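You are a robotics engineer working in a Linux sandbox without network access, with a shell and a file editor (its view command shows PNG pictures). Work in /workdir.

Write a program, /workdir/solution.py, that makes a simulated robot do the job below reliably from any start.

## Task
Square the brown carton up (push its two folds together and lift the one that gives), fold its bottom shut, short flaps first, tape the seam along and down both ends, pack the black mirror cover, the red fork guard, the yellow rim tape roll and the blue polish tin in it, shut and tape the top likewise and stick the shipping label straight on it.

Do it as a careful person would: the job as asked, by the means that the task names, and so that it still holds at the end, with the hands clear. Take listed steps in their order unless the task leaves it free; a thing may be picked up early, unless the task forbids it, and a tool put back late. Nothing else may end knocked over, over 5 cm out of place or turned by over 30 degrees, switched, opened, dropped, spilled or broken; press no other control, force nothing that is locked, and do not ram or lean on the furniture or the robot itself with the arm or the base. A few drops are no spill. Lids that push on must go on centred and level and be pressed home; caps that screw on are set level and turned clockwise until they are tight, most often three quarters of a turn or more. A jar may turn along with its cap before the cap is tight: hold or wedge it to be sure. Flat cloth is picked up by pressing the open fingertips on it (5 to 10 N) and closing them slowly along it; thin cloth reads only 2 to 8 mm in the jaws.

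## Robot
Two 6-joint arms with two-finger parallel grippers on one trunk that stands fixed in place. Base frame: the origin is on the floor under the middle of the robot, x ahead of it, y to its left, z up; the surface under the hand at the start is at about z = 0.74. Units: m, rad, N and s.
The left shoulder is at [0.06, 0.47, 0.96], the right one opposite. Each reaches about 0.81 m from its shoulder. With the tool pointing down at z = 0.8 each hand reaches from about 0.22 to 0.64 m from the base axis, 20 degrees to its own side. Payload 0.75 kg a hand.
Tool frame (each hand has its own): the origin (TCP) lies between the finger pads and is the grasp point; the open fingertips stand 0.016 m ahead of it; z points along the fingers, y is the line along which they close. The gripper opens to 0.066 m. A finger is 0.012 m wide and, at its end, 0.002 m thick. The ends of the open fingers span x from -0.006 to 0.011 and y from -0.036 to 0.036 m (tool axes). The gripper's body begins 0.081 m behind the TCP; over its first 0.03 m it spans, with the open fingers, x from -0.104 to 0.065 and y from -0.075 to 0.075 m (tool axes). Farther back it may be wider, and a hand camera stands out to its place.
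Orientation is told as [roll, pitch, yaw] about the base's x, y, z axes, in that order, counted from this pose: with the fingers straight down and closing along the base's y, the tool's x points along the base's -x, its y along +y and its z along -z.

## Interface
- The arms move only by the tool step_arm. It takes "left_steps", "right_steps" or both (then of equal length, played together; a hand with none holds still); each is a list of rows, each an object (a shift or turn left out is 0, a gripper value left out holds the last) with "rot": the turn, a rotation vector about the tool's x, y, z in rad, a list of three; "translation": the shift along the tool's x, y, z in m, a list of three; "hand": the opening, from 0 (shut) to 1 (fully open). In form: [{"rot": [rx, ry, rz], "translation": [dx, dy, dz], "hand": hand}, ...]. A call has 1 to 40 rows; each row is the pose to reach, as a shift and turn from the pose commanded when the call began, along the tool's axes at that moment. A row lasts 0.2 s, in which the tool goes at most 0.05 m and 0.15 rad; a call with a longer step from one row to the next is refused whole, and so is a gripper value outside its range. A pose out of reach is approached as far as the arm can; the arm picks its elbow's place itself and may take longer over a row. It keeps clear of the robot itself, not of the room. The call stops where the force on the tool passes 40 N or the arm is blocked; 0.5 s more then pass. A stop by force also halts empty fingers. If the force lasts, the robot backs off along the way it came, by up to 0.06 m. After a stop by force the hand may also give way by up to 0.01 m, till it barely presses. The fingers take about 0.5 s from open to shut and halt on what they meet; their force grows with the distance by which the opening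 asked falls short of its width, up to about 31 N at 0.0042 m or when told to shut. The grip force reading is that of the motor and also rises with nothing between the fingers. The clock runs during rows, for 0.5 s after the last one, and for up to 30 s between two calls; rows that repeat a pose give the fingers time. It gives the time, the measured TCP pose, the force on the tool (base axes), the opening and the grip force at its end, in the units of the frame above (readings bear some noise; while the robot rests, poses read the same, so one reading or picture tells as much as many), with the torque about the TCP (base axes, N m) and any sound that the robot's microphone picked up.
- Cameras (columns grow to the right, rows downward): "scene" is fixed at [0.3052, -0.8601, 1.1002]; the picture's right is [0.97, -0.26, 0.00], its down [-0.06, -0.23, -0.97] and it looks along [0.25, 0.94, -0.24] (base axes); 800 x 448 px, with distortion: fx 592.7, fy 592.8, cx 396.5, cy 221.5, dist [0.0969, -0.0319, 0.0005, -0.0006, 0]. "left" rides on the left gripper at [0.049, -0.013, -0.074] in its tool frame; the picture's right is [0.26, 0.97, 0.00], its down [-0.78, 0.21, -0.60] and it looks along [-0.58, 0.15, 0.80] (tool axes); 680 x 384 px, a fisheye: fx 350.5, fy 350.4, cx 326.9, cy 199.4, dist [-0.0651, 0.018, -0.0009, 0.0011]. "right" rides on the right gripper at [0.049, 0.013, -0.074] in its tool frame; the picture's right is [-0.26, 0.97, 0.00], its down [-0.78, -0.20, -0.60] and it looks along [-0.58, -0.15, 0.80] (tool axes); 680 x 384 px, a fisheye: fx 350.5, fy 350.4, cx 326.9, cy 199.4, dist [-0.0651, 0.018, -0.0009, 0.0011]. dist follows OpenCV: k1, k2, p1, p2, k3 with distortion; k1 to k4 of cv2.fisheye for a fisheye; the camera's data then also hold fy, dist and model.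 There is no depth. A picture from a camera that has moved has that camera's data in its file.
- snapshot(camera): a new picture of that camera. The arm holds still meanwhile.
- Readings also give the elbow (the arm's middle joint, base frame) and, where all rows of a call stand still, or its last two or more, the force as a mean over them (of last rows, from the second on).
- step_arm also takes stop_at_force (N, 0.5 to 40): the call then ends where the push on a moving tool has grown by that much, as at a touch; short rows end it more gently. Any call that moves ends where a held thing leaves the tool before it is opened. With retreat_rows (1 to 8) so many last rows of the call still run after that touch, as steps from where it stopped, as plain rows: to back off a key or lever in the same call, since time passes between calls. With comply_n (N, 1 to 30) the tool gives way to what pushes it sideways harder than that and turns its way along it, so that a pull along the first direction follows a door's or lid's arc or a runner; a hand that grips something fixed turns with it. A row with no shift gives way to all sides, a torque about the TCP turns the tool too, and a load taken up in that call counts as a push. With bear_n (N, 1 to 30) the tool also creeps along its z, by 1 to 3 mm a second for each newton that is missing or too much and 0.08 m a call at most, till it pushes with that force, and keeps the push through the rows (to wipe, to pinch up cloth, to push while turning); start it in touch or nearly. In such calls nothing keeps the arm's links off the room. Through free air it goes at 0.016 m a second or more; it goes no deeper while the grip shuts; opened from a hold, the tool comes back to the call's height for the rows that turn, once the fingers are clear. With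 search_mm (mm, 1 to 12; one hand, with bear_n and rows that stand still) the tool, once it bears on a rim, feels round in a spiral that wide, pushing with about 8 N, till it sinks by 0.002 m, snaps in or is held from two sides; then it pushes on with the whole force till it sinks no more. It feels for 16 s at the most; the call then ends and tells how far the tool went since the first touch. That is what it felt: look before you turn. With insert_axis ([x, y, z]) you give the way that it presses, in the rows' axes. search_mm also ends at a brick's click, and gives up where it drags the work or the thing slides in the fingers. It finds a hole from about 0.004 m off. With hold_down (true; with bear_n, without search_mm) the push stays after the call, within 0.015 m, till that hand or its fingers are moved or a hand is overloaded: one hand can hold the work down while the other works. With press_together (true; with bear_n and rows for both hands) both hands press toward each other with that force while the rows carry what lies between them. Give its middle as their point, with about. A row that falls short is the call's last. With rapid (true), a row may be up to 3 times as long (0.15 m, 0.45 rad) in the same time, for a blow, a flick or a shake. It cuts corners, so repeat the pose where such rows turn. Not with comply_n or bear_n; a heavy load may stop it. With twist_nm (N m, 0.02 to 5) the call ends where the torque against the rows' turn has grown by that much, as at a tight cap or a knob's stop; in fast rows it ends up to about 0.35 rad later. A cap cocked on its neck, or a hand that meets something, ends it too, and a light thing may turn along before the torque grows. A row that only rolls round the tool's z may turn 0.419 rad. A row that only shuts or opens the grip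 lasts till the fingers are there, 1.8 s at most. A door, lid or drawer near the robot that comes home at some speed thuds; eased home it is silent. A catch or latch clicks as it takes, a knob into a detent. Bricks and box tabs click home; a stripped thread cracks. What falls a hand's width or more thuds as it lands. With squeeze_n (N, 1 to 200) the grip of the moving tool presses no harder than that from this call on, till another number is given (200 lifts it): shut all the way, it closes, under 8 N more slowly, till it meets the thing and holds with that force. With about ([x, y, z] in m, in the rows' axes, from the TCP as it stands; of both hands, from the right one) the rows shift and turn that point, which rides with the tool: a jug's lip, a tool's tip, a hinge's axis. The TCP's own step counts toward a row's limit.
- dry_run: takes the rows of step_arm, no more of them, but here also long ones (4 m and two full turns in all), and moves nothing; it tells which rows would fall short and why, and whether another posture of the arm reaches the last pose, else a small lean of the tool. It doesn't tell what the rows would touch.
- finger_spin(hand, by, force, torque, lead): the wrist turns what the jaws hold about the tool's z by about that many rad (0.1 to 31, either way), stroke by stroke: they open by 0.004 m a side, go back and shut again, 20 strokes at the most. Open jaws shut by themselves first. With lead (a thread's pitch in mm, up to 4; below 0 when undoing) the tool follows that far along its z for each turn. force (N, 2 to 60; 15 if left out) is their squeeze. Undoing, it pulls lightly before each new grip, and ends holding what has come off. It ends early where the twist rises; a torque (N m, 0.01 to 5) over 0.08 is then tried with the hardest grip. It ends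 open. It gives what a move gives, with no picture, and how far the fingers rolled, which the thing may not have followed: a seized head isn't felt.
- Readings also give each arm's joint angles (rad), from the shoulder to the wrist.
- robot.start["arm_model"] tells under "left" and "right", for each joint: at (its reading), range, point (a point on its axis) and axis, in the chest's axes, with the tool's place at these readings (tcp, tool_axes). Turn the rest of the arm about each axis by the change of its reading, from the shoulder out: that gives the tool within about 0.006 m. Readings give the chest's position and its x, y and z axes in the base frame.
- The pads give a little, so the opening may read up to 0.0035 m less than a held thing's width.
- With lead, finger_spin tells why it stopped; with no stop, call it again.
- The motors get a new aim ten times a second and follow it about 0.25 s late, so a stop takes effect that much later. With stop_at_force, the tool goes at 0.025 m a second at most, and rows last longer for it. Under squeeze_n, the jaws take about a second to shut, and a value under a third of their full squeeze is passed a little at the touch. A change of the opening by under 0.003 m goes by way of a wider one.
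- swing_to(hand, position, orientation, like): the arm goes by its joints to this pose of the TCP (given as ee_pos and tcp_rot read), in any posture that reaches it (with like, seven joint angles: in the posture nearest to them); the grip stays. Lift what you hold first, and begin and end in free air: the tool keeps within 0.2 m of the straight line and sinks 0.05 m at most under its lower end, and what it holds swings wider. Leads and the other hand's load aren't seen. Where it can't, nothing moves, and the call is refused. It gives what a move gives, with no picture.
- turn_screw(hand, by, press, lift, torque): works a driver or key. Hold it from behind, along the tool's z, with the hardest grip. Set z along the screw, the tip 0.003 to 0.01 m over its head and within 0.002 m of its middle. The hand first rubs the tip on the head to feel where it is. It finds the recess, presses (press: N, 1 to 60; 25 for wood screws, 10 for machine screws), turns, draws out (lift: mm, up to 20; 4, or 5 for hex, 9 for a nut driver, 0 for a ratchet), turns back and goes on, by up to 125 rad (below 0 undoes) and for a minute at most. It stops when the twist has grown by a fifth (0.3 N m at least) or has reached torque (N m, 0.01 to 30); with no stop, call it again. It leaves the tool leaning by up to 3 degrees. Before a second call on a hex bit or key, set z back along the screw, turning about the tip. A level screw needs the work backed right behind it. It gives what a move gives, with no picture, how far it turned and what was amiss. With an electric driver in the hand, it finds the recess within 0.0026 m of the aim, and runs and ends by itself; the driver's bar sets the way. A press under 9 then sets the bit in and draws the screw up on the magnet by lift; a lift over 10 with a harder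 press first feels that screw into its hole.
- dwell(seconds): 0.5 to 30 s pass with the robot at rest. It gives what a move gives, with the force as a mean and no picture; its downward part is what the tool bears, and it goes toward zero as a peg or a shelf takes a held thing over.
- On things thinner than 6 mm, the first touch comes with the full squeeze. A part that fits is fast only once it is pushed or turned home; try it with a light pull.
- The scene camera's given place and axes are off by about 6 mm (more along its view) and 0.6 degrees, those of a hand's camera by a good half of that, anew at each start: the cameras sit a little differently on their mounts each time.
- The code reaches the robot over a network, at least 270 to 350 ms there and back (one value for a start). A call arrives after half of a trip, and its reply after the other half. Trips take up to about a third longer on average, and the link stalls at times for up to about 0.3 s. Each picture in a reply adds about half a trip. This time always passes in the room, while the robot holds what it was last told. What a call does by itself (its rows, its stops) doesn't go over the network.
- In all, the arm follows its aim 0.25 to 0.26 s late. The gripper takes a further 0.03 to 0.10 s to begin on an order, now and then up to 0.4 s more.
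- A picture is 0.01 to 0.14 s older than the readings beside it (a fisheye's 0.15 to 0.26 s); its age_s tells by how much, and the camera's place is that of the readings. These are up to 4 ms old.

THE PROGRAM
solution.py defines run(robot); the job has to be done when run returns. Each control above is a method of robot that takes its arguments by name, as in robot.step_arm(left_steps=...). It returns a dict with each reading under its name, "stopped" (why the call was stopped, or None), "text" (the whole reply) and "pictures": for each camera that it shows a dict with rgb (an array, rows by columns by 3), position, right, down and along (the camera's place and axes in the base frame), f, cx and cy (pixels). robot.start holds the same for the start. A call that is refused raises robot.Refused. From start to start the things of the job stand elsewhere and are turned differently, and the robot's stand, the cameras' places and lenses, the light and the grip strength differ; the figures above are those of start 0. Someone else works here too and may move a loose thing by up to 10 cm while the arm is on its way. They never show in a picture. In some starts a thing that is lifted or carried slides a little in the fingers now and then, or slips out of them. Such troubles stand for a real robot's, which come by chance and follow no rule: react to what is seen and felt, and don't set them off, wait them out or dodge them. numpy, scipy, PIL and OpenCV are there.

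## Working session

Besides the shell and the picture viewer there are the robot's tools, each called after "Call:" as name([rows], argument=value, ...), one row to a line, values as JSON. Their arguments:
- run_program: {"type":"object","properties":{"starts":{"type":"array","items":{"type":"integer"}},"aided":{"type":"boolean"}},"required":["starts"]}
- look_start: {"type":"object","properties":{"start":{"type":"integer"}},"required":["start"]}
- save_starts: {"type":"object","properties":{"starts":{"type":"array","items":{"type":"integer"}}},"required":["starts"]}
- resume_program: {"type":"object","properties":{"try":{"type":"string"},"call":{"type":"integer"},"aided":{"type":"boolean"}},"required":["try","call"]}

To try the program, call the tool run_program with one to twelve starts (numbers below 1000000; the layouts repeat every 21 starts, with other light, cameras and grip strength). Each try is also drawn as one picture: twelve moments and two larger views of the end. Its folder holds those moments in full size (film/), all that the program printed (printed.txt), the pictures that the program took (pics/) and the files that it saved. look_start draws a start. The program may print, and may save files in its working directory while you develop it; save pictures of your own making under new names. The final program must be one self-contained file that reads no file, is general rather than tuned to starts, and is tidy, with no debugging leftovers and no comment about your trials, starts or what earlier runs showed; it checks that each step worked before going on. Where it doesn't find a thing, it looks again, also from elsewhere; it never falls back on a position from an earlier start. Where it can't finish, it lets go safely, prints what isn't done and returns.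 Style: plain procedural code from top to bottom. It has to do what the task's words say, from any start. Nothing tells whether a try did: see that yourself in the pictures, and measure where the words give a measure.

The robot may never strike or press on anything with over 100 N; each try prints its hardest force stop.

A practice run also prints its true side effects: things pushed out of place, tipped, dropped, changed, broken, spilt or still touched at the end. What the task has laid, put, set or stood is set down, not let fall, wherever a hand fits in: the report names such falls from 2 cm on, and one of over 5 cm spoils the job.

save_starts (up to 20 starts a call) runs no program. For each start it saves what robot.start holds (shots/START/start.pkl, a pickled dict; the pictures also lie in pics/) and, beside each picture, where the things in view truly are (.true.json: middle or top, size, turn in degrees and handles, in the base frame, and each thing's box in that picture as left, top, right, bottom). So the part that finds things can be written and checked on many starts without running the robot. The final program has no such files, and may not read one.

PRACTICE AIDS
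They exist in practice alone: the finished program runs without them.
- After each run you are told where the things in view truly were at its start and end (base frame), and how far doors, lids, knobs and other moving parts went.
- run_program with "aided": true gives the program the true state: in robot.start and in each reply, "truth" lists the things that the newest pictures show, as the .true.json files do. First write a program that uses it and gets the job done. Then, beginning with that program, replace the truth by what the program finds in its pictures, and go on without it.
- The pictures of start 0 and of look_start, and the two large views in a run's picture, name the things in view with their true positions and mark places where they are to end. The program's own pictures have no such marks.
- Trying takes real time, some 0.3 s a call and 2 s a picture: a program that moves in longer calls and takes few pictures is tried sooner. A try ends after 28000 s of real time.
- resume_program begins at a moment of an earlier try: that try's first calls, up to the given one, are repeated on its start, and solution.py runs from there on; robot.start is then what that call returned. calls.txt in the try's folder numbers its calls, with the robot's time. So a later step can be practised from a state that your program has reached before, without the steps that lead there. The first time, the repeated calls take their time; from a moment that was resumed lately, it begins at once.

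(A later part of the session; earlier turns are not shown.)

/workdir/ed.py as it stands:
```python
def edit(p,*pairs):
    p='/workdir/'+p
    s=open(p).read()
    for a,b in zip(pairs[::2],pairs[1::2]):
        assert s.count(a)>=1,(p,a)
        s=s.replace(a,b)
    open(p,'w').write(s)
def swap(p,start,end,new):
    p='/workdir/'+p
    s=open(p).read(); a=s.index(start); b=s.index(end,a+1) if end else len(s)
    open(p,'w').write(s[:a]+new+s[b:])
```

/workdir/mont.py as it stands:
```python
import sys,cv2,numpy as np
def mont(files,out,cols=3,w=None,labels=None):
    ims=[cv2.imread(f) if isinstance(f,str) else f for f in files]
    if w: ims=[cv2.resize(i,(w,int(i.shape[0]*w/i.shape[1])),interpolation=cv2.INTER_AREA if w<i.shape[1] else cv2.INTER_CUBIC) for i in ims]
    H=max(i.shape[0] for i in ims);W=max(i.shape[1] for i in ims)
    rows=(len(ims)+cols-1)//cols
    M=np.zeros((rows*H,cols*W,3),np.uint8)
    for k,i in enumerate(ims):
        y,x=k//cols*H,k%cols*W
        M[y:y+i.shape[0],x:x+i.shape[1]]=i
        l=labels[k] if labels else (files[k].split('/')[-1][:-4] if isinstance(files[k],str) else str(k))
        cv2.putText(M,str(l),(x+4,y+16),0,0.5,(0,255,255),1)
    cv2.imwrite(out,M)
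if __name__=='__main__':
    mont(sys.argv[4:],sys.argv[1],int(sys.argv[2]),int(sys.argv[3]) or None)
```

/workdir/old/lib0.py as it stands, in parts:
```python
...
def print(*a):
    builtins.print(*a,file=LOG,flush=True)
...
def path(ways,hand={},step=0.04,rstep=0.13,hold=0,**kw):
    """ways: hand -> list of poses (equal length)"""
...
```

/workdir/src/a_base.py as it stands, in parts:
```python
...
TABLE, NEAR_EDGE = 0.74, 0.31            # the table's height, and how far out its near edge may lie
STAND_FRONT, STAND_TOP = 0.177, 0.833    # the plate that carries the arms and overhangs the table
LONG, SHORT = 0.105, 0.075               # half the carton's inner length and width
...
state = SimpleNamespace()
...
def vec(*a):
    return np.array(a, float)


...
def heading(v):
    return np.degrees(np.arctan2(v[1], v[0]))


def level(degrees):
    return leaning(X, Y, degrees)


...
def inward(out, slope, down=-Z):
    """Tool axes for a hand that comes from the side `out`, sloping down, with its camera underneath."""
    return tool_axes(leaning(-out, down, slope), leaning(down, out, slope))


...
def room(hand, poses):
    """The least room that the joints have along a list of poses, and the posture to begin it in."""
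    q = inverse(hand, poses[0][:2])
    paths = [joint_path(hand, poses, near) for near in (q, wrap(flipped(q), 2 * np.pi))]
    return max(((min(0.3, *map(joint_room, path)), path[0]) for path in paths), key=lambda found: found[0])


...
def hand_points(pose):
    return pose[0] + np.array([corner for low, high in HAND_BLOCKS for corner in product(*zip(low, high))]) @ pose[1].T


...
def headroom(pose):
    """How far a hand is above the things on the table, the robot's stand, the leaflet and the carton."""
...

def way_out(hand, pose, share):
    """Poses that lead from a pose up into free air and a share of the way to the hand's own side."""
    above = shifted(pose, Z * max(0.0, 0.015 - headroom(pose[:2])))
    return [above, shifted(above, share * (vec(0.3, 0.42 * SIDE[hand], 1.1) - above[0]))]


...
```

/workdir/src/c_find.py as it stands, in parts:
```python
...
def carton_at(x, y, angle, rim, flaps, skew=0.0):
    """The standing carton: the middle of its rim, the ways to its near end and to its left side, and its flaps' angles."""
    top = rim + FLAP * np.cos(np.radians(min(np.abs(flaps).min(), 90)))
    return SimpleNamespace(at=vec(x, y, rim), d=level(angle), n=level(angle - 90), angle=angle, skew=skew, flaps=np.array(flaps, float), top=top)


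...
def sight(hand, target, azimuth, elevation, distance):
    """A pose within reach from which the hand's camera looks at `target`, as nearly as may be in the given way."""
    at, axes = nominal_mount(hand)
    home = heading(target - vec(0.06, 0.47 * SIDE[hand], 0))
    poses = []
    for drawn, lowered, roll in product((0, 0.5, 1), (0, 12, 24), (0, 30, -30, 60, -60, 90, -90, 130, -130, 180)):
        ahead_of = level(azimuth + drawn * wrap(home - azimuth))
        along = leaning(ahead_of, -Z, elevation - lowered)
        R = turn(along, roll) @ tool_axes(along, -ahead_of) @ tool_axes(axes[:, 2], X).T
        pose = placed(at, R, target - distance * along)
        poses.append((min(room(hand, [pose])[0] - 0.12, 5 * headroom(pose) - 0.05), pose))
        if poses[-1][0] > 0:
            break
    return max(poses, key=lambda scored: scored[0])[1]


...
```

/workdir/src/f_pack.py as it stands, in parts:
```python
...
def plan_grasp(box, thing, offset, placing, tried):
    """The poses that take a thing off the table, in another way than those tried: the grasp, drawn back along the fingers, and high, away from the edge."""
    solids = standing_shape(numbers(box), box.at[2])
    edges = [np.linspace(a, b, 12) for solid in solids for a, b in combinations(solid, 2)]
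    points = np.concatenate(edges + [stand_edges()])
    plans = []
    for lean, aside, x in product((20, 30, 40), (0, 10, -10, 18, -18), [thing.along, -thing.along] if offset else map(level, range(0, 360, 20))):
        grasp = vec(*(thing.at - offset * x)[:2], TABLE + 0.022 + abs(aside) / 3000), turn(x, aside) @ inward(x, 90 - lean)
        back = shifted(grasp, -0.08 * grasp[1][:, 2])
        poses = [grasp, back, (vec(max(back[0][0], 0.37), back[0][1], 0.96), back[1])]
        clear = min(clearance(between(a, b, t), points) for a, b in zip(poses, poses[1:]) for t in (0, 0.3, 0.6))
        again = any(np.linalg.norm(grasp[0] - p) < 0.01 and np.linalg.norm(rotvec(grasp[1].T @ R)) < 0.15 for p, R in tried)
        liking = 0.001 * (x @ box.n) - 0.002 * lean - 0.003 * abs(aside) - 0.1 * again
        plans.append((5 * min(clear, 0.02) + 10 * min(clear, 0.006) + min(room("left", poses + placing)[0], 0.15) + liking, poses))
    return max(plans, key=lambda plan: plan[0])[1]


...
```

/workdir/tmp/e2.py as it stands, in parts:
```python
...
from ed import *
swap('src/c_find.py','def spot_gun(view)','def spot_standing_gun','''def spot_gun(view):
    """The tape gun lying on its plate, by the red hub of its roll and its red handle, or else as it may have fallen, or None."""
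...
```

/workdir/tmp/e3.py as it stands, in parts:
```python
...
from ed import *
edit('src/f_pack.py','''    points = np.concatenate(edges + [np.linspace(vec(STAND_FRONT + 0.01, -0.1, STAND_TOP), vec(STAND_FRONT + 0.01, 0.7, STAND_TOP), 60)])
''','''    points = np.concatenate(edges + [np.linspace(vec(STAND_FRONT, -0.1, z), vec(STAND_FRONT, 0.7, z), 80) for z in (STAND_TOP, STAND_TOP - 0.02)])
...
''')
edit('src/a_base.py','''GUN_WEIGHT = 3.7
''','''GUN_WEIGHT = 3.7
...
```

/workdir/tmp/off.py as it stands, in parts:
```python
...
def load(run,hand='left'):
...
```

```bash
cd /workdir && sed -n 28,42p runs/092_start343/calls.txt | paste - - - ; python3 - <<'E'
import pickle,glob,numpy as np,cv2
from mont import mont
ims=[];lab=[]
for f in sorted(glob.glob('runs/092_start343/view*.pkl')):
    d=pickle.load(open(f,'rb')); n=279+d['n']; print(n,d['hands']['left'][0].round(3),d['hands']['left'][1][:,2].round(2),d['hands']['left'][1][:,0].round(2))
    if 309<=n<=326: ims.append(d['lens']['rgb'][...,::-1].copy()); lab.append(n)
mont(ims,'tmp/m.png',3,560,lab)
E
tail -20 trace.py
```

```text
28 47.1 s snapshot	29 51.0 s step_arm	30 51.3 s snapshot
31 54.5 s step_arm	32 54.8 s snapshot	33 57.2 s step_arm
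34 57.5 s snapshot	35 61.3 s step_arm	36 65.4 s swing_to
37 66.7 s step_arm	38 68.4 s swing_to	39 69.8 s step_arm
40 71.6 s step_arm	41 73.8 s step_arm	42 75.8 s step_arm
286 [0.291 0.362 1.024] [-0.46  0.01 -0.89] [-0.82  0.38  0.43]
289 [0.307 0.419 0.959] [-0.79 -0.19 -0.58] [-0.59  0.    0.81]
292 [0.445 0.442 1.024] [-0.44 -0.16 -0.89] [-0.9   0.06  0.43]
295 [0.512 0.266 1.025] [-0.22 -0.54 -0.81] [-0.74 -0.44  0.5 ]
298 [0.307 0.268 0.958] [-0.8  -0.18 -0.58] [-0.59 -0.    0.81]
301 [0.307 0.51  1.024] [-0.39 -0.26 -0.89] [-0.89 -0.15  0.43]
304 [0.58  0.105 1.029] [ 0.35 -0.62 -0.7 ] [-0.02 -0.75  0.66]
307 [0.611 0.424 1.021] [ 0.27 -0.59 -0.76] [-0.16 -0.81  0.57]
310 [0.263 0.24  1.023] [-0.42  0.19 -0.89] [-0.6   0.67  0.43]
313 [0.375 0.25  1.024] [-0.45  0.09 -0.89] [-0.74  0.51  0.43]
316 [0.5   0.523 1.027] [-0.2  -0.49 -0.85] [-0.74 -0.5   0.46]
319 [0.306 0.538 0.959] [-0.79 -0.19 -0.58] [-0.59  0.    0.81]
322 [0.322 0.325 1.024] [-0.47  0.04 -0.88] [-0.79  0.43  0.44]
325 [0.219 0.4   1.025] [-0.46 -0.   -0.89] [-0.83  0.36  0.43]
328 [0.476 0.405 1.024] [-0.32 -0.4  -0.86] [-0.85 -0.28  0.45]
331 [0.543 0.227 1.025] [-0.24 -0.53 -0.81] [-0.76 -0.41  0.5 ]
334 [0.233 0.271 1.024] [-0.43  0.2  -0.88] [-0.59  0.68  0.44]
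337 [0.336 0.477 1.024] [-0.42 -0.2  -0.89] [-0.9  -0.03  0.43]
340 [0.61  0.065 1.029] [ 0.33 -0.63 -0.7 ] [-0.03 -0.75  0.66]
343 [0.642 0.388 1.021] [ 0.24 -0.6  -0.76] [-0.2  -0.8   0.57]
346 [0.294 0.2   1.022] [-0.42  0.2  -0.88] [-0.59  0.68  0.44]
349 [0.408 0.211 1.024] [-0.47 -0.21 -0.86] [-0.88  0.15  0.45]
352 [0.527 0.515 1.024] [-0.21 -0.47 -0.86] [-0.75 -0.49  0.45]
355 [0.216 0.491 1.026] [-0.39 -0.25 -0.89] [-0.9  -0.13  0.43]
    if not t or not b or t['centre'][2]<0.8: return ''
    p,R=where('right'); c=np.array(t['centre']); v=unit(c-np.array(t['handles'][0]))
    b0=R[:,1]*np.sign(R[:,1]@v); hub=unit(np.cross(v,b0)); a=turn(hub,-10.5)@v
    Rg=np.column_stack([a,np.cross(hub,a),hub]); at=R.T@a; r=c+Rg@GUN_ROLLER
    d=level(158+wrap(b['yaw']-158,180)); n=np.cross(d,Z); w=np.array(b['centre']); m=w-n*0.0768*np.sign((w-state.box.at)@n); m[2]=state.box.at[2]+CARD/2
    return 'roller d%.0f n%.0f z%.0f el%.1f tilt%.1f box%s/%.0f'%(((r-m)@d+0.1085)*1e3,(r-m)@n*1e3,(r-m)[2]*1e3,np.degrees(np.arctan2(at[0],at[2])),np.degrees(np.arcsin(hub[2])),m[:2].round(3),heading(d))
_move=move
def move(hand,*a,**k):
    r=_move(hand,*a,**k)
    if hand=='right' and state.box and holds("right") and width('right')<0.03 and roller_true(): log('      #%d'%(BASE+DEV.n),roller_true())
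    return r
_both=both
def both(pose,*a,**k):
    r=_both(pose,*a,**k)
    if pose.__name__ in getattr(DEV,'watch',()): show('   '+pose.__name__+str([x for x in a[-1] if np.isscalar(x)]),('right wall','left wall','back wall','flap','carton'))
    return r
_choose=choose_places
def choose_places(place):
    state.site=_choose(place); return state.site
whole=run
```

View /workdir/tmp/m.png

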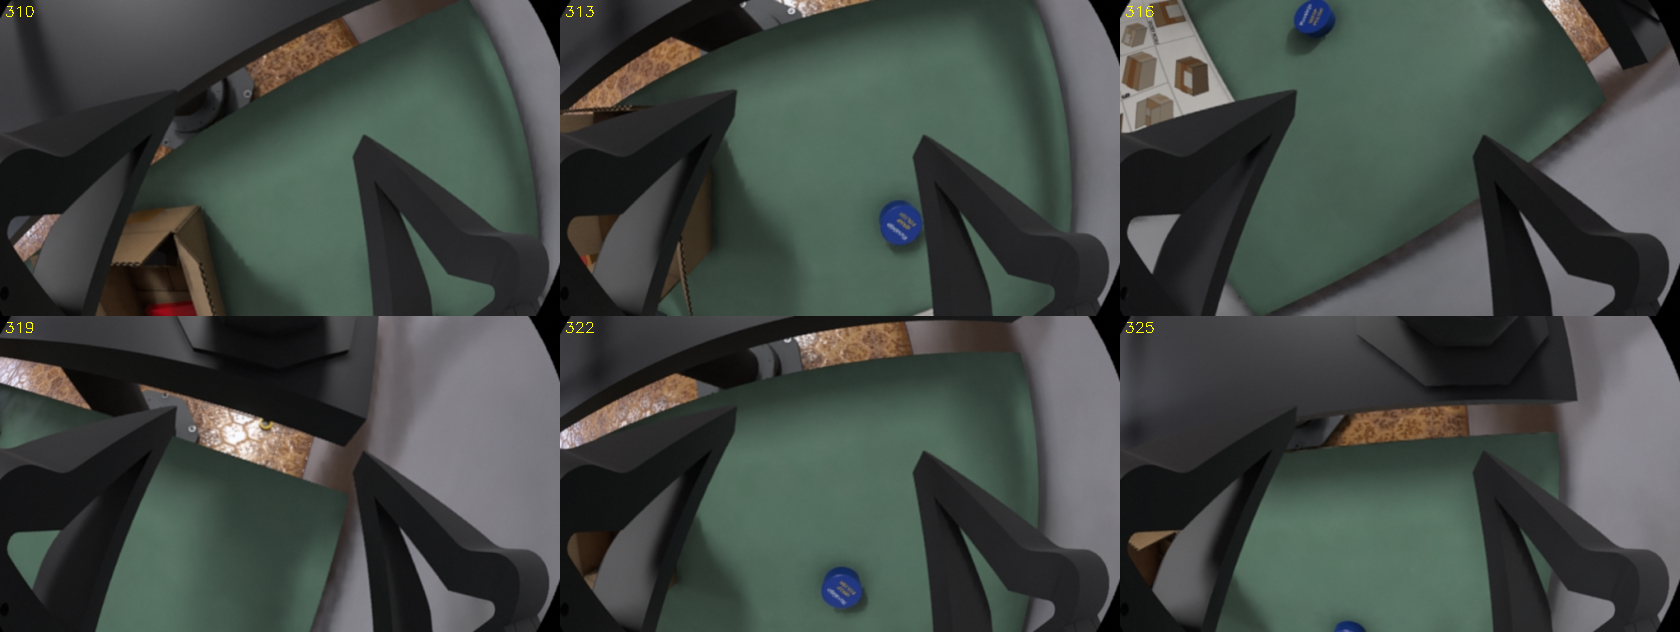

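```bash
cd /workdir && python3 - <<'E'
from ed import edit
edit('src/a_base.py','''STAND_FRONT, STAND_TOP =''','''WALL = 0.66                              # how near on the left a wall may stand
STAND_FRONT, STAND_TOP =''',
'''def way_out(hand, pose, share):''','''def wall_room(pose):
    return WALL - hand_points(pose)[:, 1].max()


def way_out(hand, pose, share):''')
edit('src/c_find.py','''5 * headroom(pose) - 0.05), pose))''','''5 * headroom(pose) - 0.05, 5 * wall_room(pose)), pose))''')
edit('src/f_pack.py','''0.003 * abs(aside) - 0.1 * again
''','''0.003 * abs(aside) - 0.1 * again + 5 * np.clip(wall_room(back), -0.02, 0)
''')
E
cat src/[a-y]*.py > solution.py; cat > tmp/t3.py <<'E'
import sys; sys.path.insert(0,'/workdir')
import numpy as np, solution as S
from itertools import product
box=S.state.box=S.carton_at(0.369,-0.019,157,S.UPRIGHT,[-36,-36,0,0])
wr=S.wall_room
for x,y in product((0.24,0.32,0.45,0.6),(0.44,0.5,0.56,0.62)):
    t=S.vec(x,y,0.755); out=[]
    for far in (0.38,0.22):
        az,el=S.heading(t-S.vec(0.06,0.47,0)),80
        if x<0.25: az,el,far=0,108,min(far,0.32)
        p=S.sight('left',t,az,el,far); out.append((round(wr(p),3),round(S.room('left',[p])[0],2),round(S.headroom(p),2)))
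    R=S.inward(box.n,70); ins=S.vec(*box.at[:2],0.776)-0.025*box.n
    placing=[(S.vec(*ins[:2],0.96),R),(ins+0.01*S.Z,R),(ins,R)]
    for off,al in((0,0),(0.012,0),(0.012,90)):
        g=S.plan_grasp(box,S.SimpleNamespace(at=t,along=S.level(al)),off,placing,[])
        out.append((round(min(map(wr,g)),3),round(S.room('left',g+placing)[0],2)))
    print(x,y,[tuple(map(float,o)) for o in out])
E
python3 tmp/t3.py
```

```text
0.24 0.44 [(0.127, 0.15, 0.12), (0.127, 0.3, 0.02), (0.139, 0.23), (0.157, 0.23), (0.093, 0.23)]
0.24 0.5 [(0.067, 0.12, 0.12), (0.067, 0.3, 0.02), (0.079, 0.2), (0.097, 0.09), (0.033, 0.23)]
0.24 0.56 [(0.022, 0.15, 0.12), (0.007, 0.3, 0.02), (0.024, 0.18), (0.037, -0.05), (-0.027, 0.23)]
0.24 0.62 [(0.011, 0.3, 0.11), (0.011, 0.3, 0.02), (-0.06, 0.23), (-0.035, 0.23), (-0.087, 0.23)]
0.32 0.44 [(0.122, 0.29, 0.19), (0.125, 0.3, 0.04), (0.082, 0.23), (0.145, 0.23), (0.093, 0.23)]
0.32 0.5 [(0.065, 0.29, 0.19), (0.062, 0.3, 0.04), (0.022, 0.23), (0.085, 0.23), (0.033, 0.23)]
0.32 0.56 [(0.005, 0.29, 0.19), (0.026, 0.3, 0.04), (0.025, 0.23), (0.025, 0.23), (-0.027, 0.23)]
0.32 0.62 [(0.014, 0.3, 0.2), (0.0, 0.3, 0.04), (-0.017, 0.23), (-0.023, 0.23), (-0.087, 0.23)]
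0.45 0.44 [(0.124, 0.21, 0.19), (0.126, 0.3, 0.04), (0.082, 0.23), (0.145, 0.23), (0.093, 0.23)]
0.45 0.5 [(0.066, 0.21, 0.19), (0.064, 0.3, 0.04), (0.022, 0.23), (0.085, 0.23), (0.033, 0.23)]
0.45 0.56 [(0.005, 0.2, 0.19), (0.025, 0.3, 0.04), (0.025, 0.23), (0.025, 0.23), (-0.027, 0.23)]
0.45 0.62 [(0.014, 0.3, 0.2), (0.004, 0.3, 0.04), (-0.024, 0.23), (-0.023, 0.23), (-0.087, 0.23)]
0.6 0.44 [(0.047, 0.3, 0.19), (0.167, 0.22, 0.03), (0.077, 0.21), (0.145, 0.23), (0.093, 0.23)]
0.6 0.5 [(0.131, 0.3, 0.2), (0.103, 0.22, 0.01), (0.017, 0.23), (0.085, 0.23), (0.033, 0.23)]
0.6 0.56 [(0.072, 0.3, 0.2), (0.067, 0.3, 0.04), (0.025, 0.23), (0.025, 0.23), (-0.027, 0.19)]
0.6 0.62 [(0.013, 0.3, 0.2), (0.005, 0.3, 0.04), (-0.024, 0.23), (-0.023, 0.23), (-0.087, 0.23)]
```

Call:
run_program(starts=[400,401,402,403,404,406,413,414,415,417,418,419])

```text
start 400: the program ran to its end; ended at 1033 s after 435 calls; force stops 0; side effects: none; picture: runs/093_start400/film.png
truly, at the start (base frame, m): brown carton middle [0.451, 0.129, 0.742], turned -109.0 degrees; black mirror cover middle [0.334, 0.344, 0.755], turned 83.0 degrees; brown carton inside top [0.409, 0.143, 0.818], turned -109.0 degrees; red fork guard middle [0.459, 0.377, 0.753], turned 171.0 degrees; yellow rim tape roll middle [0.692, 0.37, 0.75], turned -98.0 degrees; blue polish tin middle [0.594, 0.303, 0.754], turned 123.0 degrees; shipping label middle [0.672, -0.233, 0.815], turned -113.0 degrees; brown carton back bottom flap middle [0.319, 0.015, 0.751], turned to 0.0 degrees (shut 90.0, open 0.0); brown carton back wall middle [0.404, -0.013, 0.751], turned to 178.0 degrees (shut 90.0, open 0.0); brown carton right wall middle [0.394, -0.042, 0.744], turned to 2.0 degrees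 (shut 90.0, open 0.0); brown carton front bottom flap middle [0.367, 0.157, 0.742], turned to 0.0 degrees (shut 90.0, open 0.0); brown carton left bottom flap middle [0.38, 0.184, 0.748], turned to 0.0 degrees (shut 90.0, open 0.0); brown carton back top flap middle [0.488, -0.042, 0.751], turned to 0.0 degrees (shut 90.0, open 0.0); brown carton left wall middle [0.461, 0.157, 0.748], turned to 2.0 degrees (shut 90.0, open 0.0); brown carton front top flap middle [0.536, 0.1, 0.742], turned to 0.0 degrees (shut 90.0, open 0.0); brown carton left top flap middle [0.541, 0.13, 0.748], turned to 0.0 degrees (shut 90.0, open 0.0)
truly, at the end (base frame, m): brown carton middle [0.397, 0.036, 0.792], turned -23.0 degrees; shipping label middle [0.352, -0.067, 0.845], turned -114.0 degrees; red tape gun middle [0.424, -0.362, 0.769], turned 5.0 degrees; red tail lens middle [0.283, -0.665, 0.752], turned -90.0 degrees; red tail lamp middle [0.441, -0.654, 0.76], turned -90.0 degrees; brown carton back wall middle [0.34, -0.107, 0.792], turned to 91.3 degrees (shut 90.0, open 0.0); red lamp lead middle [0.374, -0.708, 0.761]; brown carton back top flap middle [0.355, -0.072, 0.843], turned to 90.2 degrees (shut 90.0, open 0.0); lead board middle [0.467, -0.692, 0.749], turned -90.0 degrees; brown carton right top flap middle [0.431, -0.063, 0.839], turned to 90.0 degrees (shut 90.0, open 0.0); orange indicator lens middle [0.283, -0.765, 0.754], turned -90.0 degrees; green lamp lead middle [0.504, -0.708, 0.761]
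truly, parts that move: brown carton back bottom flap turns from 90 (shut) to 0 (open) degrees: 0 at the start, -68 to 90.3 on the way, 90 at the end; brown carton back wall turns from 90 (shut) to 0 (open) degrees: 178 at the start, 45 to 178 on the way, 91.3 at the end; brown carton right wall turns from 90 (shut) to 0 (open) degrees: 2 at the start, 2 to 135 on the way, 88.7 at the end; brown carton front bottom flap turns from 90 (shut) to 0 (open) degrees: 0 at the start, -67.8 to 90.3 on the way, 90 at the end; brown carton left bottom flap turns from 90 (shut) to 0 (open) degrees: 0 at the start, 0 to 147.7 on the way, 89.7 at the end; brown carton back top flap turns from 90 (shut) to 0 (open) degrees: 0 at the start, -68.7 to 90.3 on the way, 90.2 at the end; brown carton left wall turns from 90 (shut) to 0 (open) degrees: 2 at the start, 2 to 135 on the way, 88.7 at the end; brown carton front top flap turns from 90 (shut) to 0 (open) degrees: 0 at the start, -68.5 to 90.3 on the way, 90.3 at the end

start 401: the program ran to its end; ended at 1040 s after 427 calls; force stops 0; side effects: none; picture: runs/093_start401/film.png
truly, at the start (base frame, m): brown carton middle [0.448, 0.077, 0.742], turned -79.0 degrees; black mirror cover middle [0.278, 0.262, 0.755], turned -98.0 degrees; brown carton inside top [0.404, 0.068, 0.818], turned -79.0 degrees; red fork guard middle [0.436, 0.275, 0.753], turned 139.0 degrees; yellow rim tape roll middle [0.631, 0.224, 0.75], turned 159.0 degrees; blue polish tin middle [0.566, 0.493, 0.754], turned -73.0 degrees; shipping label middle [0.68, -0.219, 0.815], turned -107.0 degrees; brown carton back bottom flap middle [0.391, -0.088, 0.751], turned to 0.0 degrees (shut 90.0, open 0.0); brown carton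 right bottom flap middle [0.4, -0.117, 0.744], turned to -0.0 degrees (shut 90.0, open 0.0); brown carton back wall middle [0.478, -0.07, 0.751], turned to 178.0 degrees (shut 90.0, open 0.0); brown carton front bottom flap middle [0.361, 0.059, 0.742], turned to 0.0 degrees (shut 90.0, open 0.0); brown carton right wall middle [0.484, -0.1, 0.744], turned to 2.0 degrees (shut 90.0, open 0.0); brown carton left bottom flap middle [0.359, 0.089, 0.748], turned to 0.0 degrees (shut 90.0, open 0.0); brown carton left wall middle [0.442, 0.106, 0.748], turned to 2.0 degrees (shut 90.0, open 0.0); brown carton left top flap middle [0.525, 0.123, 0.748], turned to 0.0 degrees (shut 90.0, open 0.0); brown carton back top flap middle [0.565, -0.053, 0.751], turned to 0.0 degrees (shut 90.0, open 0.0)
truly, at the end (base frame, m): brown carton middle [0.394, 0.048, 0.792], turned -22.0 degrees; shipping label middle [0.353, -0.053, 0.845], turned -113.0 degrees; red tape gun middle [0.421, -0.295, 0.769], turned 6.0 degrees; red tail lens middle [0.283, -0.665, 0.752], turned -90.0 degrees; red tail lamp middle [0.441, -0.654, 0.76], turned -90.0 degrees; red lamp lead middle [0.374, -0.708, 0.761]; brown carton back wall middle [0.341, -0.096, 0.792], turned to 91.4 degrees (shut 90.0, open 0.0); brown carton back top flap middle [0.355, -0.06, 0.843], turned to 90.3 degrees (shut 90.0, open 0.0); lead board middle [0.467, -0.692, 0.749], turned -90.0 degrees; brown carton right top flap middle [0.431, -0.05, 0.839], turned to 90.0 degrees (shut 90.0, open 0.0); orange indicator lens middle [0.283, -0.765, 0.754], turned -90.0 degrees
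truly, parts that move: brown carton back bottom flap turns from 90 (shut) to 0 (open) degrees: 0 at the start, -68.3 to 90.3 on the way, 90 at the end; brown carton right bottom flap turns from 90 (shut) to 0 (open) degrees: -0 at the start, -0 to 141 on the way, 89.7 at the end; brown carton back wall turns from 90 (shut) to 0 (open) degrees: 178 at the start, 45 to 178 on the way, 91.4 at the end; brown carton front bottom flap turns from 90 (shut) to 0 (open) degrees: 0 at the start, -68.3 to 90.3 on the way, 90 at the end; brown carton right wall turns from 90 (shut) to 0 (open) degrees: 2 at the start, 2 to 135 on the way, 88.6 at the end; brown carton left bottom flap turns from 90 (shut) to 0 (open) degrees: 0 at the start, 0 to 147.8 on the way, 89.7 at the end; brown carton left wall turns from 90 (shut) to 0 (open) degrees: 2 at the start, 2 to 135 on the way, 88.6 at the end; brown carton left top flap turns from 90 (shut) to 0 (open) degrees: 0 at the start, 0 to 141.2 on the way, 90 at the end

start 402: the program ran to its end; ended at 1066 s after 441 calls; force stops 0; side effects: none; picture: runs/093_start402/film.png
truly, at the start (base frame, m): brown carton middle [0.38, 0.145, 0.742], turned -90.0 degrees; black mirror cover middle [0.309, 0.455, 0.755], turned -99.0 degrees; brown carton inside top [0.335, 0.145, 0.818], turned -90.0 degrees; red fork guard middle [0.476, 0.427, 0.753], turned 81.0 degrees; yellow rim tape roll middle [0.571, 0.298, 0.75], turned 112.0 degrees; blue polish tin middle [0.444, 0.308, 0.754], turned 96.0 degrees; shipping label middle [0.535, -0.185, 0.815], turned -90.0 degrees; brown carton back bottom flap middle [0.291, -0.005, 0.751], turned to 0.0 degrees (shut 90.0, open 0.0); brown carton right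 bottom flap middle [0.295, -0.035, 0.744], turned to -0.0 degrees (shut 90.0, open 0.0); brown carton back wall middle [0.38, -0.005, 0.751], turned to 178.0 degrees (shut 90.0, open 0.0); brown carton right wall middle [0.38, -0.035, 0.744], turned to 2.0 degrees (shut 90.0, open 0.0); brown carton front bottom flap middle [0.291, 0.145, 0.742], turned to 0.0 degrees (shut 90.0, open 0.0); brown carton left bottom flap middle [0.295, 0.175, 0.748], turned to 0.0 degrees (shut 90.0, open 0.0); brown carton left wall middle [0.38, 0.175, 0.748], turned to 2.0 degrees (shut 90.0, open 0.0); brown carton back top flap middle [0.469, -0.005, 0.751], turned to 0.0 degrees (shut 90.0, open 0.0); brown carton right top flap middle [0.465, -0.035, 0.744], turned to -0.0 degrees (shut 90.0, open 0.0)
truly, at the end (base frame, m): brown carton middle [0.382, 0.035, 0.792], turned -22.0 degrees; shipping label middle [0.34, -0.065, 0.845], turned -113.0 degrees; red tape gun middle [0.354, -0.274, 0.769], turned 10.0 degrees; red tail lamp middle [0.391, -0.604, 0.76], turned -90.0 degrees; red tail lens middle [0.233, -0.615, 0.752], turned -90.0 degrees; red lamp lead middle [0.324, -0.658, 0.761]; lead board middle [0.417, -0.642, 0.749], turned -90.0 degrees; green lamp lead middle [0.454, -0.658, 0.761]; brown carton back wall middle [0.327, -0.109, 0.792], turned to 91.6 degrees (shut 90.0, open 0.0); green indicator lamp middle [0.521, -0.604, 0.76], turned -90.0 degrees; red plug middle [0.391, -0.709, 0.764], turned -90.0 degrees; brown carton back top flap middle [0.342, -0.073, 0.843], turned to 90.3 degrees (shut 90.0, open 0.0); orange indicator lens middle [0.233, -0.715, 0.754], turned -90.0 degrees; brown carton right top flap middle [0.418, -0.064, 0.839], turned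 to 90.0 degrees (shut 90.0, open 0.0)
truly, parts that move: brown carton back bottom flap turns from 90 (shut) to 0 (open) degrees: 0 at the start, -68.5 to 90.3 on the way, 90 at the end; brown carton right bottom flap turns from 90 (shut) to 0 (open) degrees: -0 at the start, -0 to 140.6 on the way, 89.7 at the end; brown carton back wall turns from 90 (shut) to 0 (open) degrees: 178 at the start, 46.2 to 178 on the way, 91.6 at the end; brown carton right wall turns from 90 (shut) to 0 (open) degrees: 2 at the start, 2 to 133.8 on the way, 88.4 at the end; brown carton front bottom flap turns from 90 (shut) to 0 (open) degrees: 0 at the start, -69 to 90.3 on the way, 90 at the end; brown carton left bottom flap turns from 90 (shut) to 0 (open) degrees: 0 at the start, 0 to 148.4 on the way, 89.7 at the end; brown carton left wall turns from 90 (shut) to 0 (open) degrees: 2 at the start, 2 to 133.8 on the way, 88.4 at the end; brown carton back top flap turns from 90 (shut) to 0 (open) degrees: 0 at the start, -69.1 to 90.3 on the way, 90.3 at the end

start 403: the program ran to its end; ended at 1038 s after 428 calls; force stops 0; side effects: none; picture: runs/093_start403/film.png
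truly, at the start (base frame, m): brown carton middle [0.43, 0.095, 0.742], turned -90.0 degrees; black mirror cover middle [0.505, 0.273, 0.755], turned 5.0 degrees; brown carton inside top [0.385, 0.095, 0.818], turned -90.0 degrees; red fork guard middle [0.355, 0.411, 0.753], turned -27.0 degrees; yellow rim tape roll middle [0.632, 0.066, 0.75], turned 138.0 degrees; blue polish tin middle [0.604, 0.199, 0.754], turned -99.0 degrees; shipping label middle [0.585, -0.235, 0.815], turned -90.0 degrees; brown carton left wall middle [0.43, 0.125, 0.748], turned to 2.0 degrees (shut 90.0, open 0.0); brown carton left bottom flap middle [0.345, 0.125, 0.748], turned to 0.0 degrees (shut 90.0, open 0.0); brown carton left top flap middle [0.515, 0.125, 0.748], turned to 0.0 degrees (shut 90.0, open 0.0); brown carton back bottom flap middle [0.341, -0.055, 0.751], turned to 0.0 degrees (shut 90.0, open 0.0); brown carton right bottom flap middle [0.345, -0.085, 0.744], turned to -0.0 degrees (shut 90.0, open 0.0); brown carton front bottom flap middle [0.341, 0.095, 0.742], turned to 0.0 degrees (shut 90.0, open 0.0); brown carton front top flap middle [0.519, 0.095, 0.742], turned to 0.0 degrees (shut 90.0, open 0.0); brown carton back wall middle [0.43, -0.055, 0.751], turned to 178.0 degrees (shut 90.0, open 0.0); brown carton right wall middle [0.43, -0.085, 0.744], turned to 2.0 degrees (shut 90.0, open 0.0)
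truly, at the end (base frame, m): brown carton middle [0.39, 0.038, 0.792], turned -21.0 degrees; shipping label middle [0.348, -0.063, 0.845], turned -112.0 degrees; red tape gun middle [0.409, -0.323, 0.769], turned 11.0 degrees; red tail lens middle [0.283, -0.665, 0.752], turned -90.0 degrees; brown carton back wall middle [0.339, -0.107, 0.792], turned to 91.5 degrees (shut 90.0, open 0.0); red lamp lead middle [0.375, -0.708, 0.761]; brown carton back top flap middle [0.352, -0.071, 0.843], turned to 90.3 degrees (shut 90.0, open 0.0); lead board middle [0.467, -0.692, 0.749], turned -90.0 degrees; brown carton right top flap middle [0.428, -0.06, 0.839], turned to 90.1 degrees (shut 90.0, open 0.0); orange indicator lens middle [0.283, -0.765, 0.754], turned -90.0 degrees; green lamp lead middle [0.504, -0.708, 0.761]
truly, parts that move: brown carton left wall turns from 90 (shut) to 0 (open) degrees: 2 at the start, 2 to 134.7 on the way, 88.5 at the end; brown carton left bottom flap turns from 90 (shut) to 0 (open) degrees: 0 at the start, 0 to 148.6 on the way, 89.7 at the end; brown carton left top flap turns from 90 (shut) to 0 (open) degrees: 0 at the start, 0 to 140.4 on the way, 90 at the end; brown carton back bottom flap turns from 90 (shut) to 0 (open) degrees: 0 at the start, -68.9 to 90.3 on the way, 90 at the end; brown carton right bottom flap turns from 90 (shut) to 0 (open) degrees: -0 at the start, -0 to 141.6 on the way, 89.7 at the end; brown carton front bottom flap turns from 90 (shut) to 0 (open) degrees: 0 at the start, -69.3 to 90.3 on the way, 90 at the end; brown carton front top flap turns from 90 (shut) to 0 (open) degrees: 0 at the start, -69 to 90.3 on the way, 90.3 at the end; brown carton back wall turns from 90 (shut) to 0 (open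) degrees: 178 at the start, 45.3 to 178 on the way, 91.5 at the end

start 404: the program ran to its end; ended at 1049 s after 430 calls; force stops 0; side effects: none; picture: runs/093_start404/film.png
truly, at the start (base frame, m): brown carton middle [0.314, 0.093, 0.742], turned -91.0 degrees; black mirror cover middle [0.287, 0.297, 0.755], turned -59.0 degrees; brown carton inside top [0.27, 0.094, 0.818], turned -91.0 degrees; red fork guard middle [0.497, 0.375, 0.753], turned 151.0 degrees; yellow rim tape roll middle [0.523, 0.058, 0.75], turned -84.0 degrees; blue polish tin middle [0.463, 0.491, 0.754], turned 11.0 degrees; shipping label middle [0.561, -0.274, 0.815], turned -100.0 degrees; brown carton back wall middle [0.312, -0.057, 0.751], turned to 178.0 degrees (shut 90.0, open 0.0); brown carton back bottom flap middle [0.223, -0.055, 0.751], turned to 0.0 degrees (shut 90.0, open 0.0); brown carton right wall middle [0.311, -0.087, 0.744], turned to 2.0 degrees (shut 90.0, open 0.0); brown carton right bottom flap middle [0.226, -0.086, 0.744], turned to -0.0 degrees (shut 90.0, open 0.0); brown carton back top flap middle [0.401, -0.058, 0.751], turned to 0.0 degrees (shut 90.0, open 0.0); brown carton left wall middle [0.315, 0.123, 0.748], turned to 2.0 degrees (shut 90.0, open 0.0); brown carton front bottom flap middle [0.225, 0.094, 0.742], turned to 0.0 degrees (shut 90.0, open 0.0); brown carton right top flap middle [0.396, -0.088, 0.744], turned to -0.0 degrees (shut 90.0, open 0.0); brown carton left bottom flap middle [0.23, 0.125, 0.748], turned to 0.0 degrees (shut 90.0, open 0.0)
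truly, at the end (base frame, m): brown carton middle [0.379, 0.021, 0.792], turned -29.0 degrees; shipping label middle [0.323, -0.073, 0.845], turned -120.0 degrees; red tape gun middle [0.344, -0.299, 0.769], turned 14.0 degrees; red tail lamp middle [0.391, -0.654, 0.76], turned -90.0 degrees; red tail lens middle [0.233, -0.665, 0.752], turned -90.0 degrees; brown carton back wall middle [0.307, -0.115, 0.792], turned to 91.7 degrees (shut 90.0, open 0.0); brown carton back top flap middle [0.326, -0.082, 0.843], turned to 90.3 degrees (shut 90.0, open 0.0); red lamp lead middle [0.325, -0.708, 0.761]; brown carton right top flap middle [0.403, -0.081, 0.839], turned to 90.0 degrees (shut 90.0, open 0.0); lead board middle [0.417, -0.692, 0.749], turned -90.0 degrees; label feeder middle [0.587, -0.278, 0.777], turned -101.0 degrees; green indicator lamp middle [0.521, -0.654, 0.76], turned -90.0 degrees; green lamp lead middle [0.454, -0.708, 0.761]; brown carton right wall middle [0.436, -0.099, 0.792], turned to 88.3 degrees (shut 90.0, open 0.0); red plug middle [0.391, -0.759, 0.764], turned -90.0 degrees; orange indicator lens middle [0.233, -0.765, 0.754], turned -90.0 degrees
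truly, parts that move: brown carton back wall turns from 90 (shut) to 0 (open) degrees: 178 at the start, 45 to 178 on the way, 91.7 at the end; brown carton back bottom flap turns from 90 (shut) to 0 (open) degrees: 0 at the start, -67.7 to 90.3 on the way, 90 at the end; brown carton right wall turns from 90 (shut) to 0 (open) degrees: 2 at the start, 2 to 135 on the way, 88.3 at the end; brown carton right bottom flap turns from 90 (shut) to 0 (open) degrees: -0 at the start, -0 to 141.5 on the way, 89.7 at the end; brown carton back top flap turns from 90 (shut) to 0 (open) degrees: 0 at the start, -67.5 to 90.3 on the way, 90.3 at the end; brown carton left wall turns from 90 (shut) to 0 (open) degrees: 2 at the start, 2 to 135 on the way, 88.3 at the end; brown carton front bottom flap turns from 90 (shut) to 0 (open) degrees: 0 at the start, -67.2 to 90.3 on the way, 90 at the end; brown carton right top flap turns from 90 (shut) to 0 (open) degrees: -0 at the start, -0 to 147.8 on the way, 90 at the end

start 406: the program ran to its end; ended at 1022 s after 423 calls; force stops 0; side effects: none; picture: runs/093_start406/film.png
truly, at the start (base frame, m): brown carton middle [0.384, 0.068, 0.742], turned -93.0 degrees; black mirror cover middle [0.372, 0.258, 0.755], turned -28.0 degrees; brown carton inside top [0.34, 0.07, 0.818], turned -93.0 degrees; red fork guard middle [0.601, 0.461, 0.753], turned -139.0 degrees; yellow rim tape roll middle [0.288, 0.433, 0.75], turned 161.0 degrees; blue polish tin middle [0.515, 0.294, 0.754], turned -144.0 degrees; shipping label middle [0.617, -0.238, 0.815], turned -116.0 degrees; brown carton back wall middle [0.376, -0.082, 0.751], turned to 178.0 degrees (shut 90.0, open 0.0); brown carton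 back bottom flap middle [0.287, -0.077, 0.751], turned to 0.0 degrees (shut 90.0, open 0.0); brown carton left wall middle [0.386, 0.098, 0.748], turned to 2.0 degrees (shut 90.0, open 0.0); brown carton front bottom flap middle [0.296, 0.073, 0.742], turned to 0.0 degrees (shut 90.0, open 0.0); brown carton left bottom flap middle [0.301, 0.103, 0.748], turned to 0.0 degrees (shut 90.0, open 0.0); brown carton back top flap middle [0.464, -0.087, 0.751], turned to 0.0 degrees (shut 90.0, open 0.0); brown carton front top flap middle [0.473, 0.062, 0.742], turned to 0.0 degrees (shut 90.0, open 0.0); brown carton left top flap middle [0.471, 0.093, 0.748], turned to 0.0 degrees (shut 90.0, open 0.0); red tape gun middle [0.408, -0.331, 0.769], turned 14.0 degrees
truly, at the end (base frame, m): brown carton middle [0.393, 0.039, 0.792], turned -22.0 degrees; shipping label middle [0.35, -0.064, 0.845], turned -113.0 degrees; red tape gun middle [0.402, -0.336, 0.769], turned 9.0 degrees; red tail lens middle [0.283, -0.665, 0.752], turned -90.0 degrees; red tail lamp middle [0.441, -0.654, 0.76], turned -90.0 degrees; brown carton back wall middle [0.34, -0.105, 0.792], turned to 91.5 degrees (shut 90.0, open 0.0); red lamp lead middle [0.374, -0.708, 0.761]; brown carton back top flap middle [0.354, -0.07, 0.843], turned to 90.3 degrees (shut 90.0, open 0.0); lead board middle [0.467, -0.692, 0.749], turned -90.0 degrees; brown carton right top flap middle [0.43, -0.059, 0.839], turned to 90.0 degrees (shut 90.0, open 0.0); orange indicator lens middle [0.283, -0.765, 0.754], turned -90.0 degrees; green lamp lead middle [0.504, -0.708, 0.761]
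truly, parts that move: brown carton back wall turns from 90 (shut) to 0 (open) degrees: 178 at the start, 45 to 178 on the way, 91.5 at the end; brown carton back bottom flap turns from 90 (shut) to 0 (open) degrees: 0 at the start, -68.4 to 90.3 on the way, 90 at the end; brown carton left wall turns from 90 (shut) to 0 (open) degrees: 2 at the start, 2 to 135 on the way, 88.5 at the end; brown carton front bottom flap turns from 90 (shut) to 0 (open) degrees: 0 at the start, -68.4 to 90.3 on the way, 90 at the end; brown carton left bottom flap turns from 90 (shut) to 0 (open) degrees: 0 at the start, 0 to 147.5 on the way, 89.7 at the end; brown carton back top flap turns from 90 (shut) to 0 (open) degrees: 0 at the start, -68.5 to 90.3 on the way, 90.3 at the end; brown carton front top flap turns from 90 (shut) to 0 (open) degrees: 0 at the start, -68.4 to 90.3 on the way, 90.3 at the end; brown carton left top flap turns from 90 (shut) to 0 (open) degrees: 0 at the start, 0 to 140.7 on the way, 90 at the end

start 413: the program ran to its end; ended at 1087 s after 447 calls; force stops 0; side effects: none; picture: runs/093_start413/film.png
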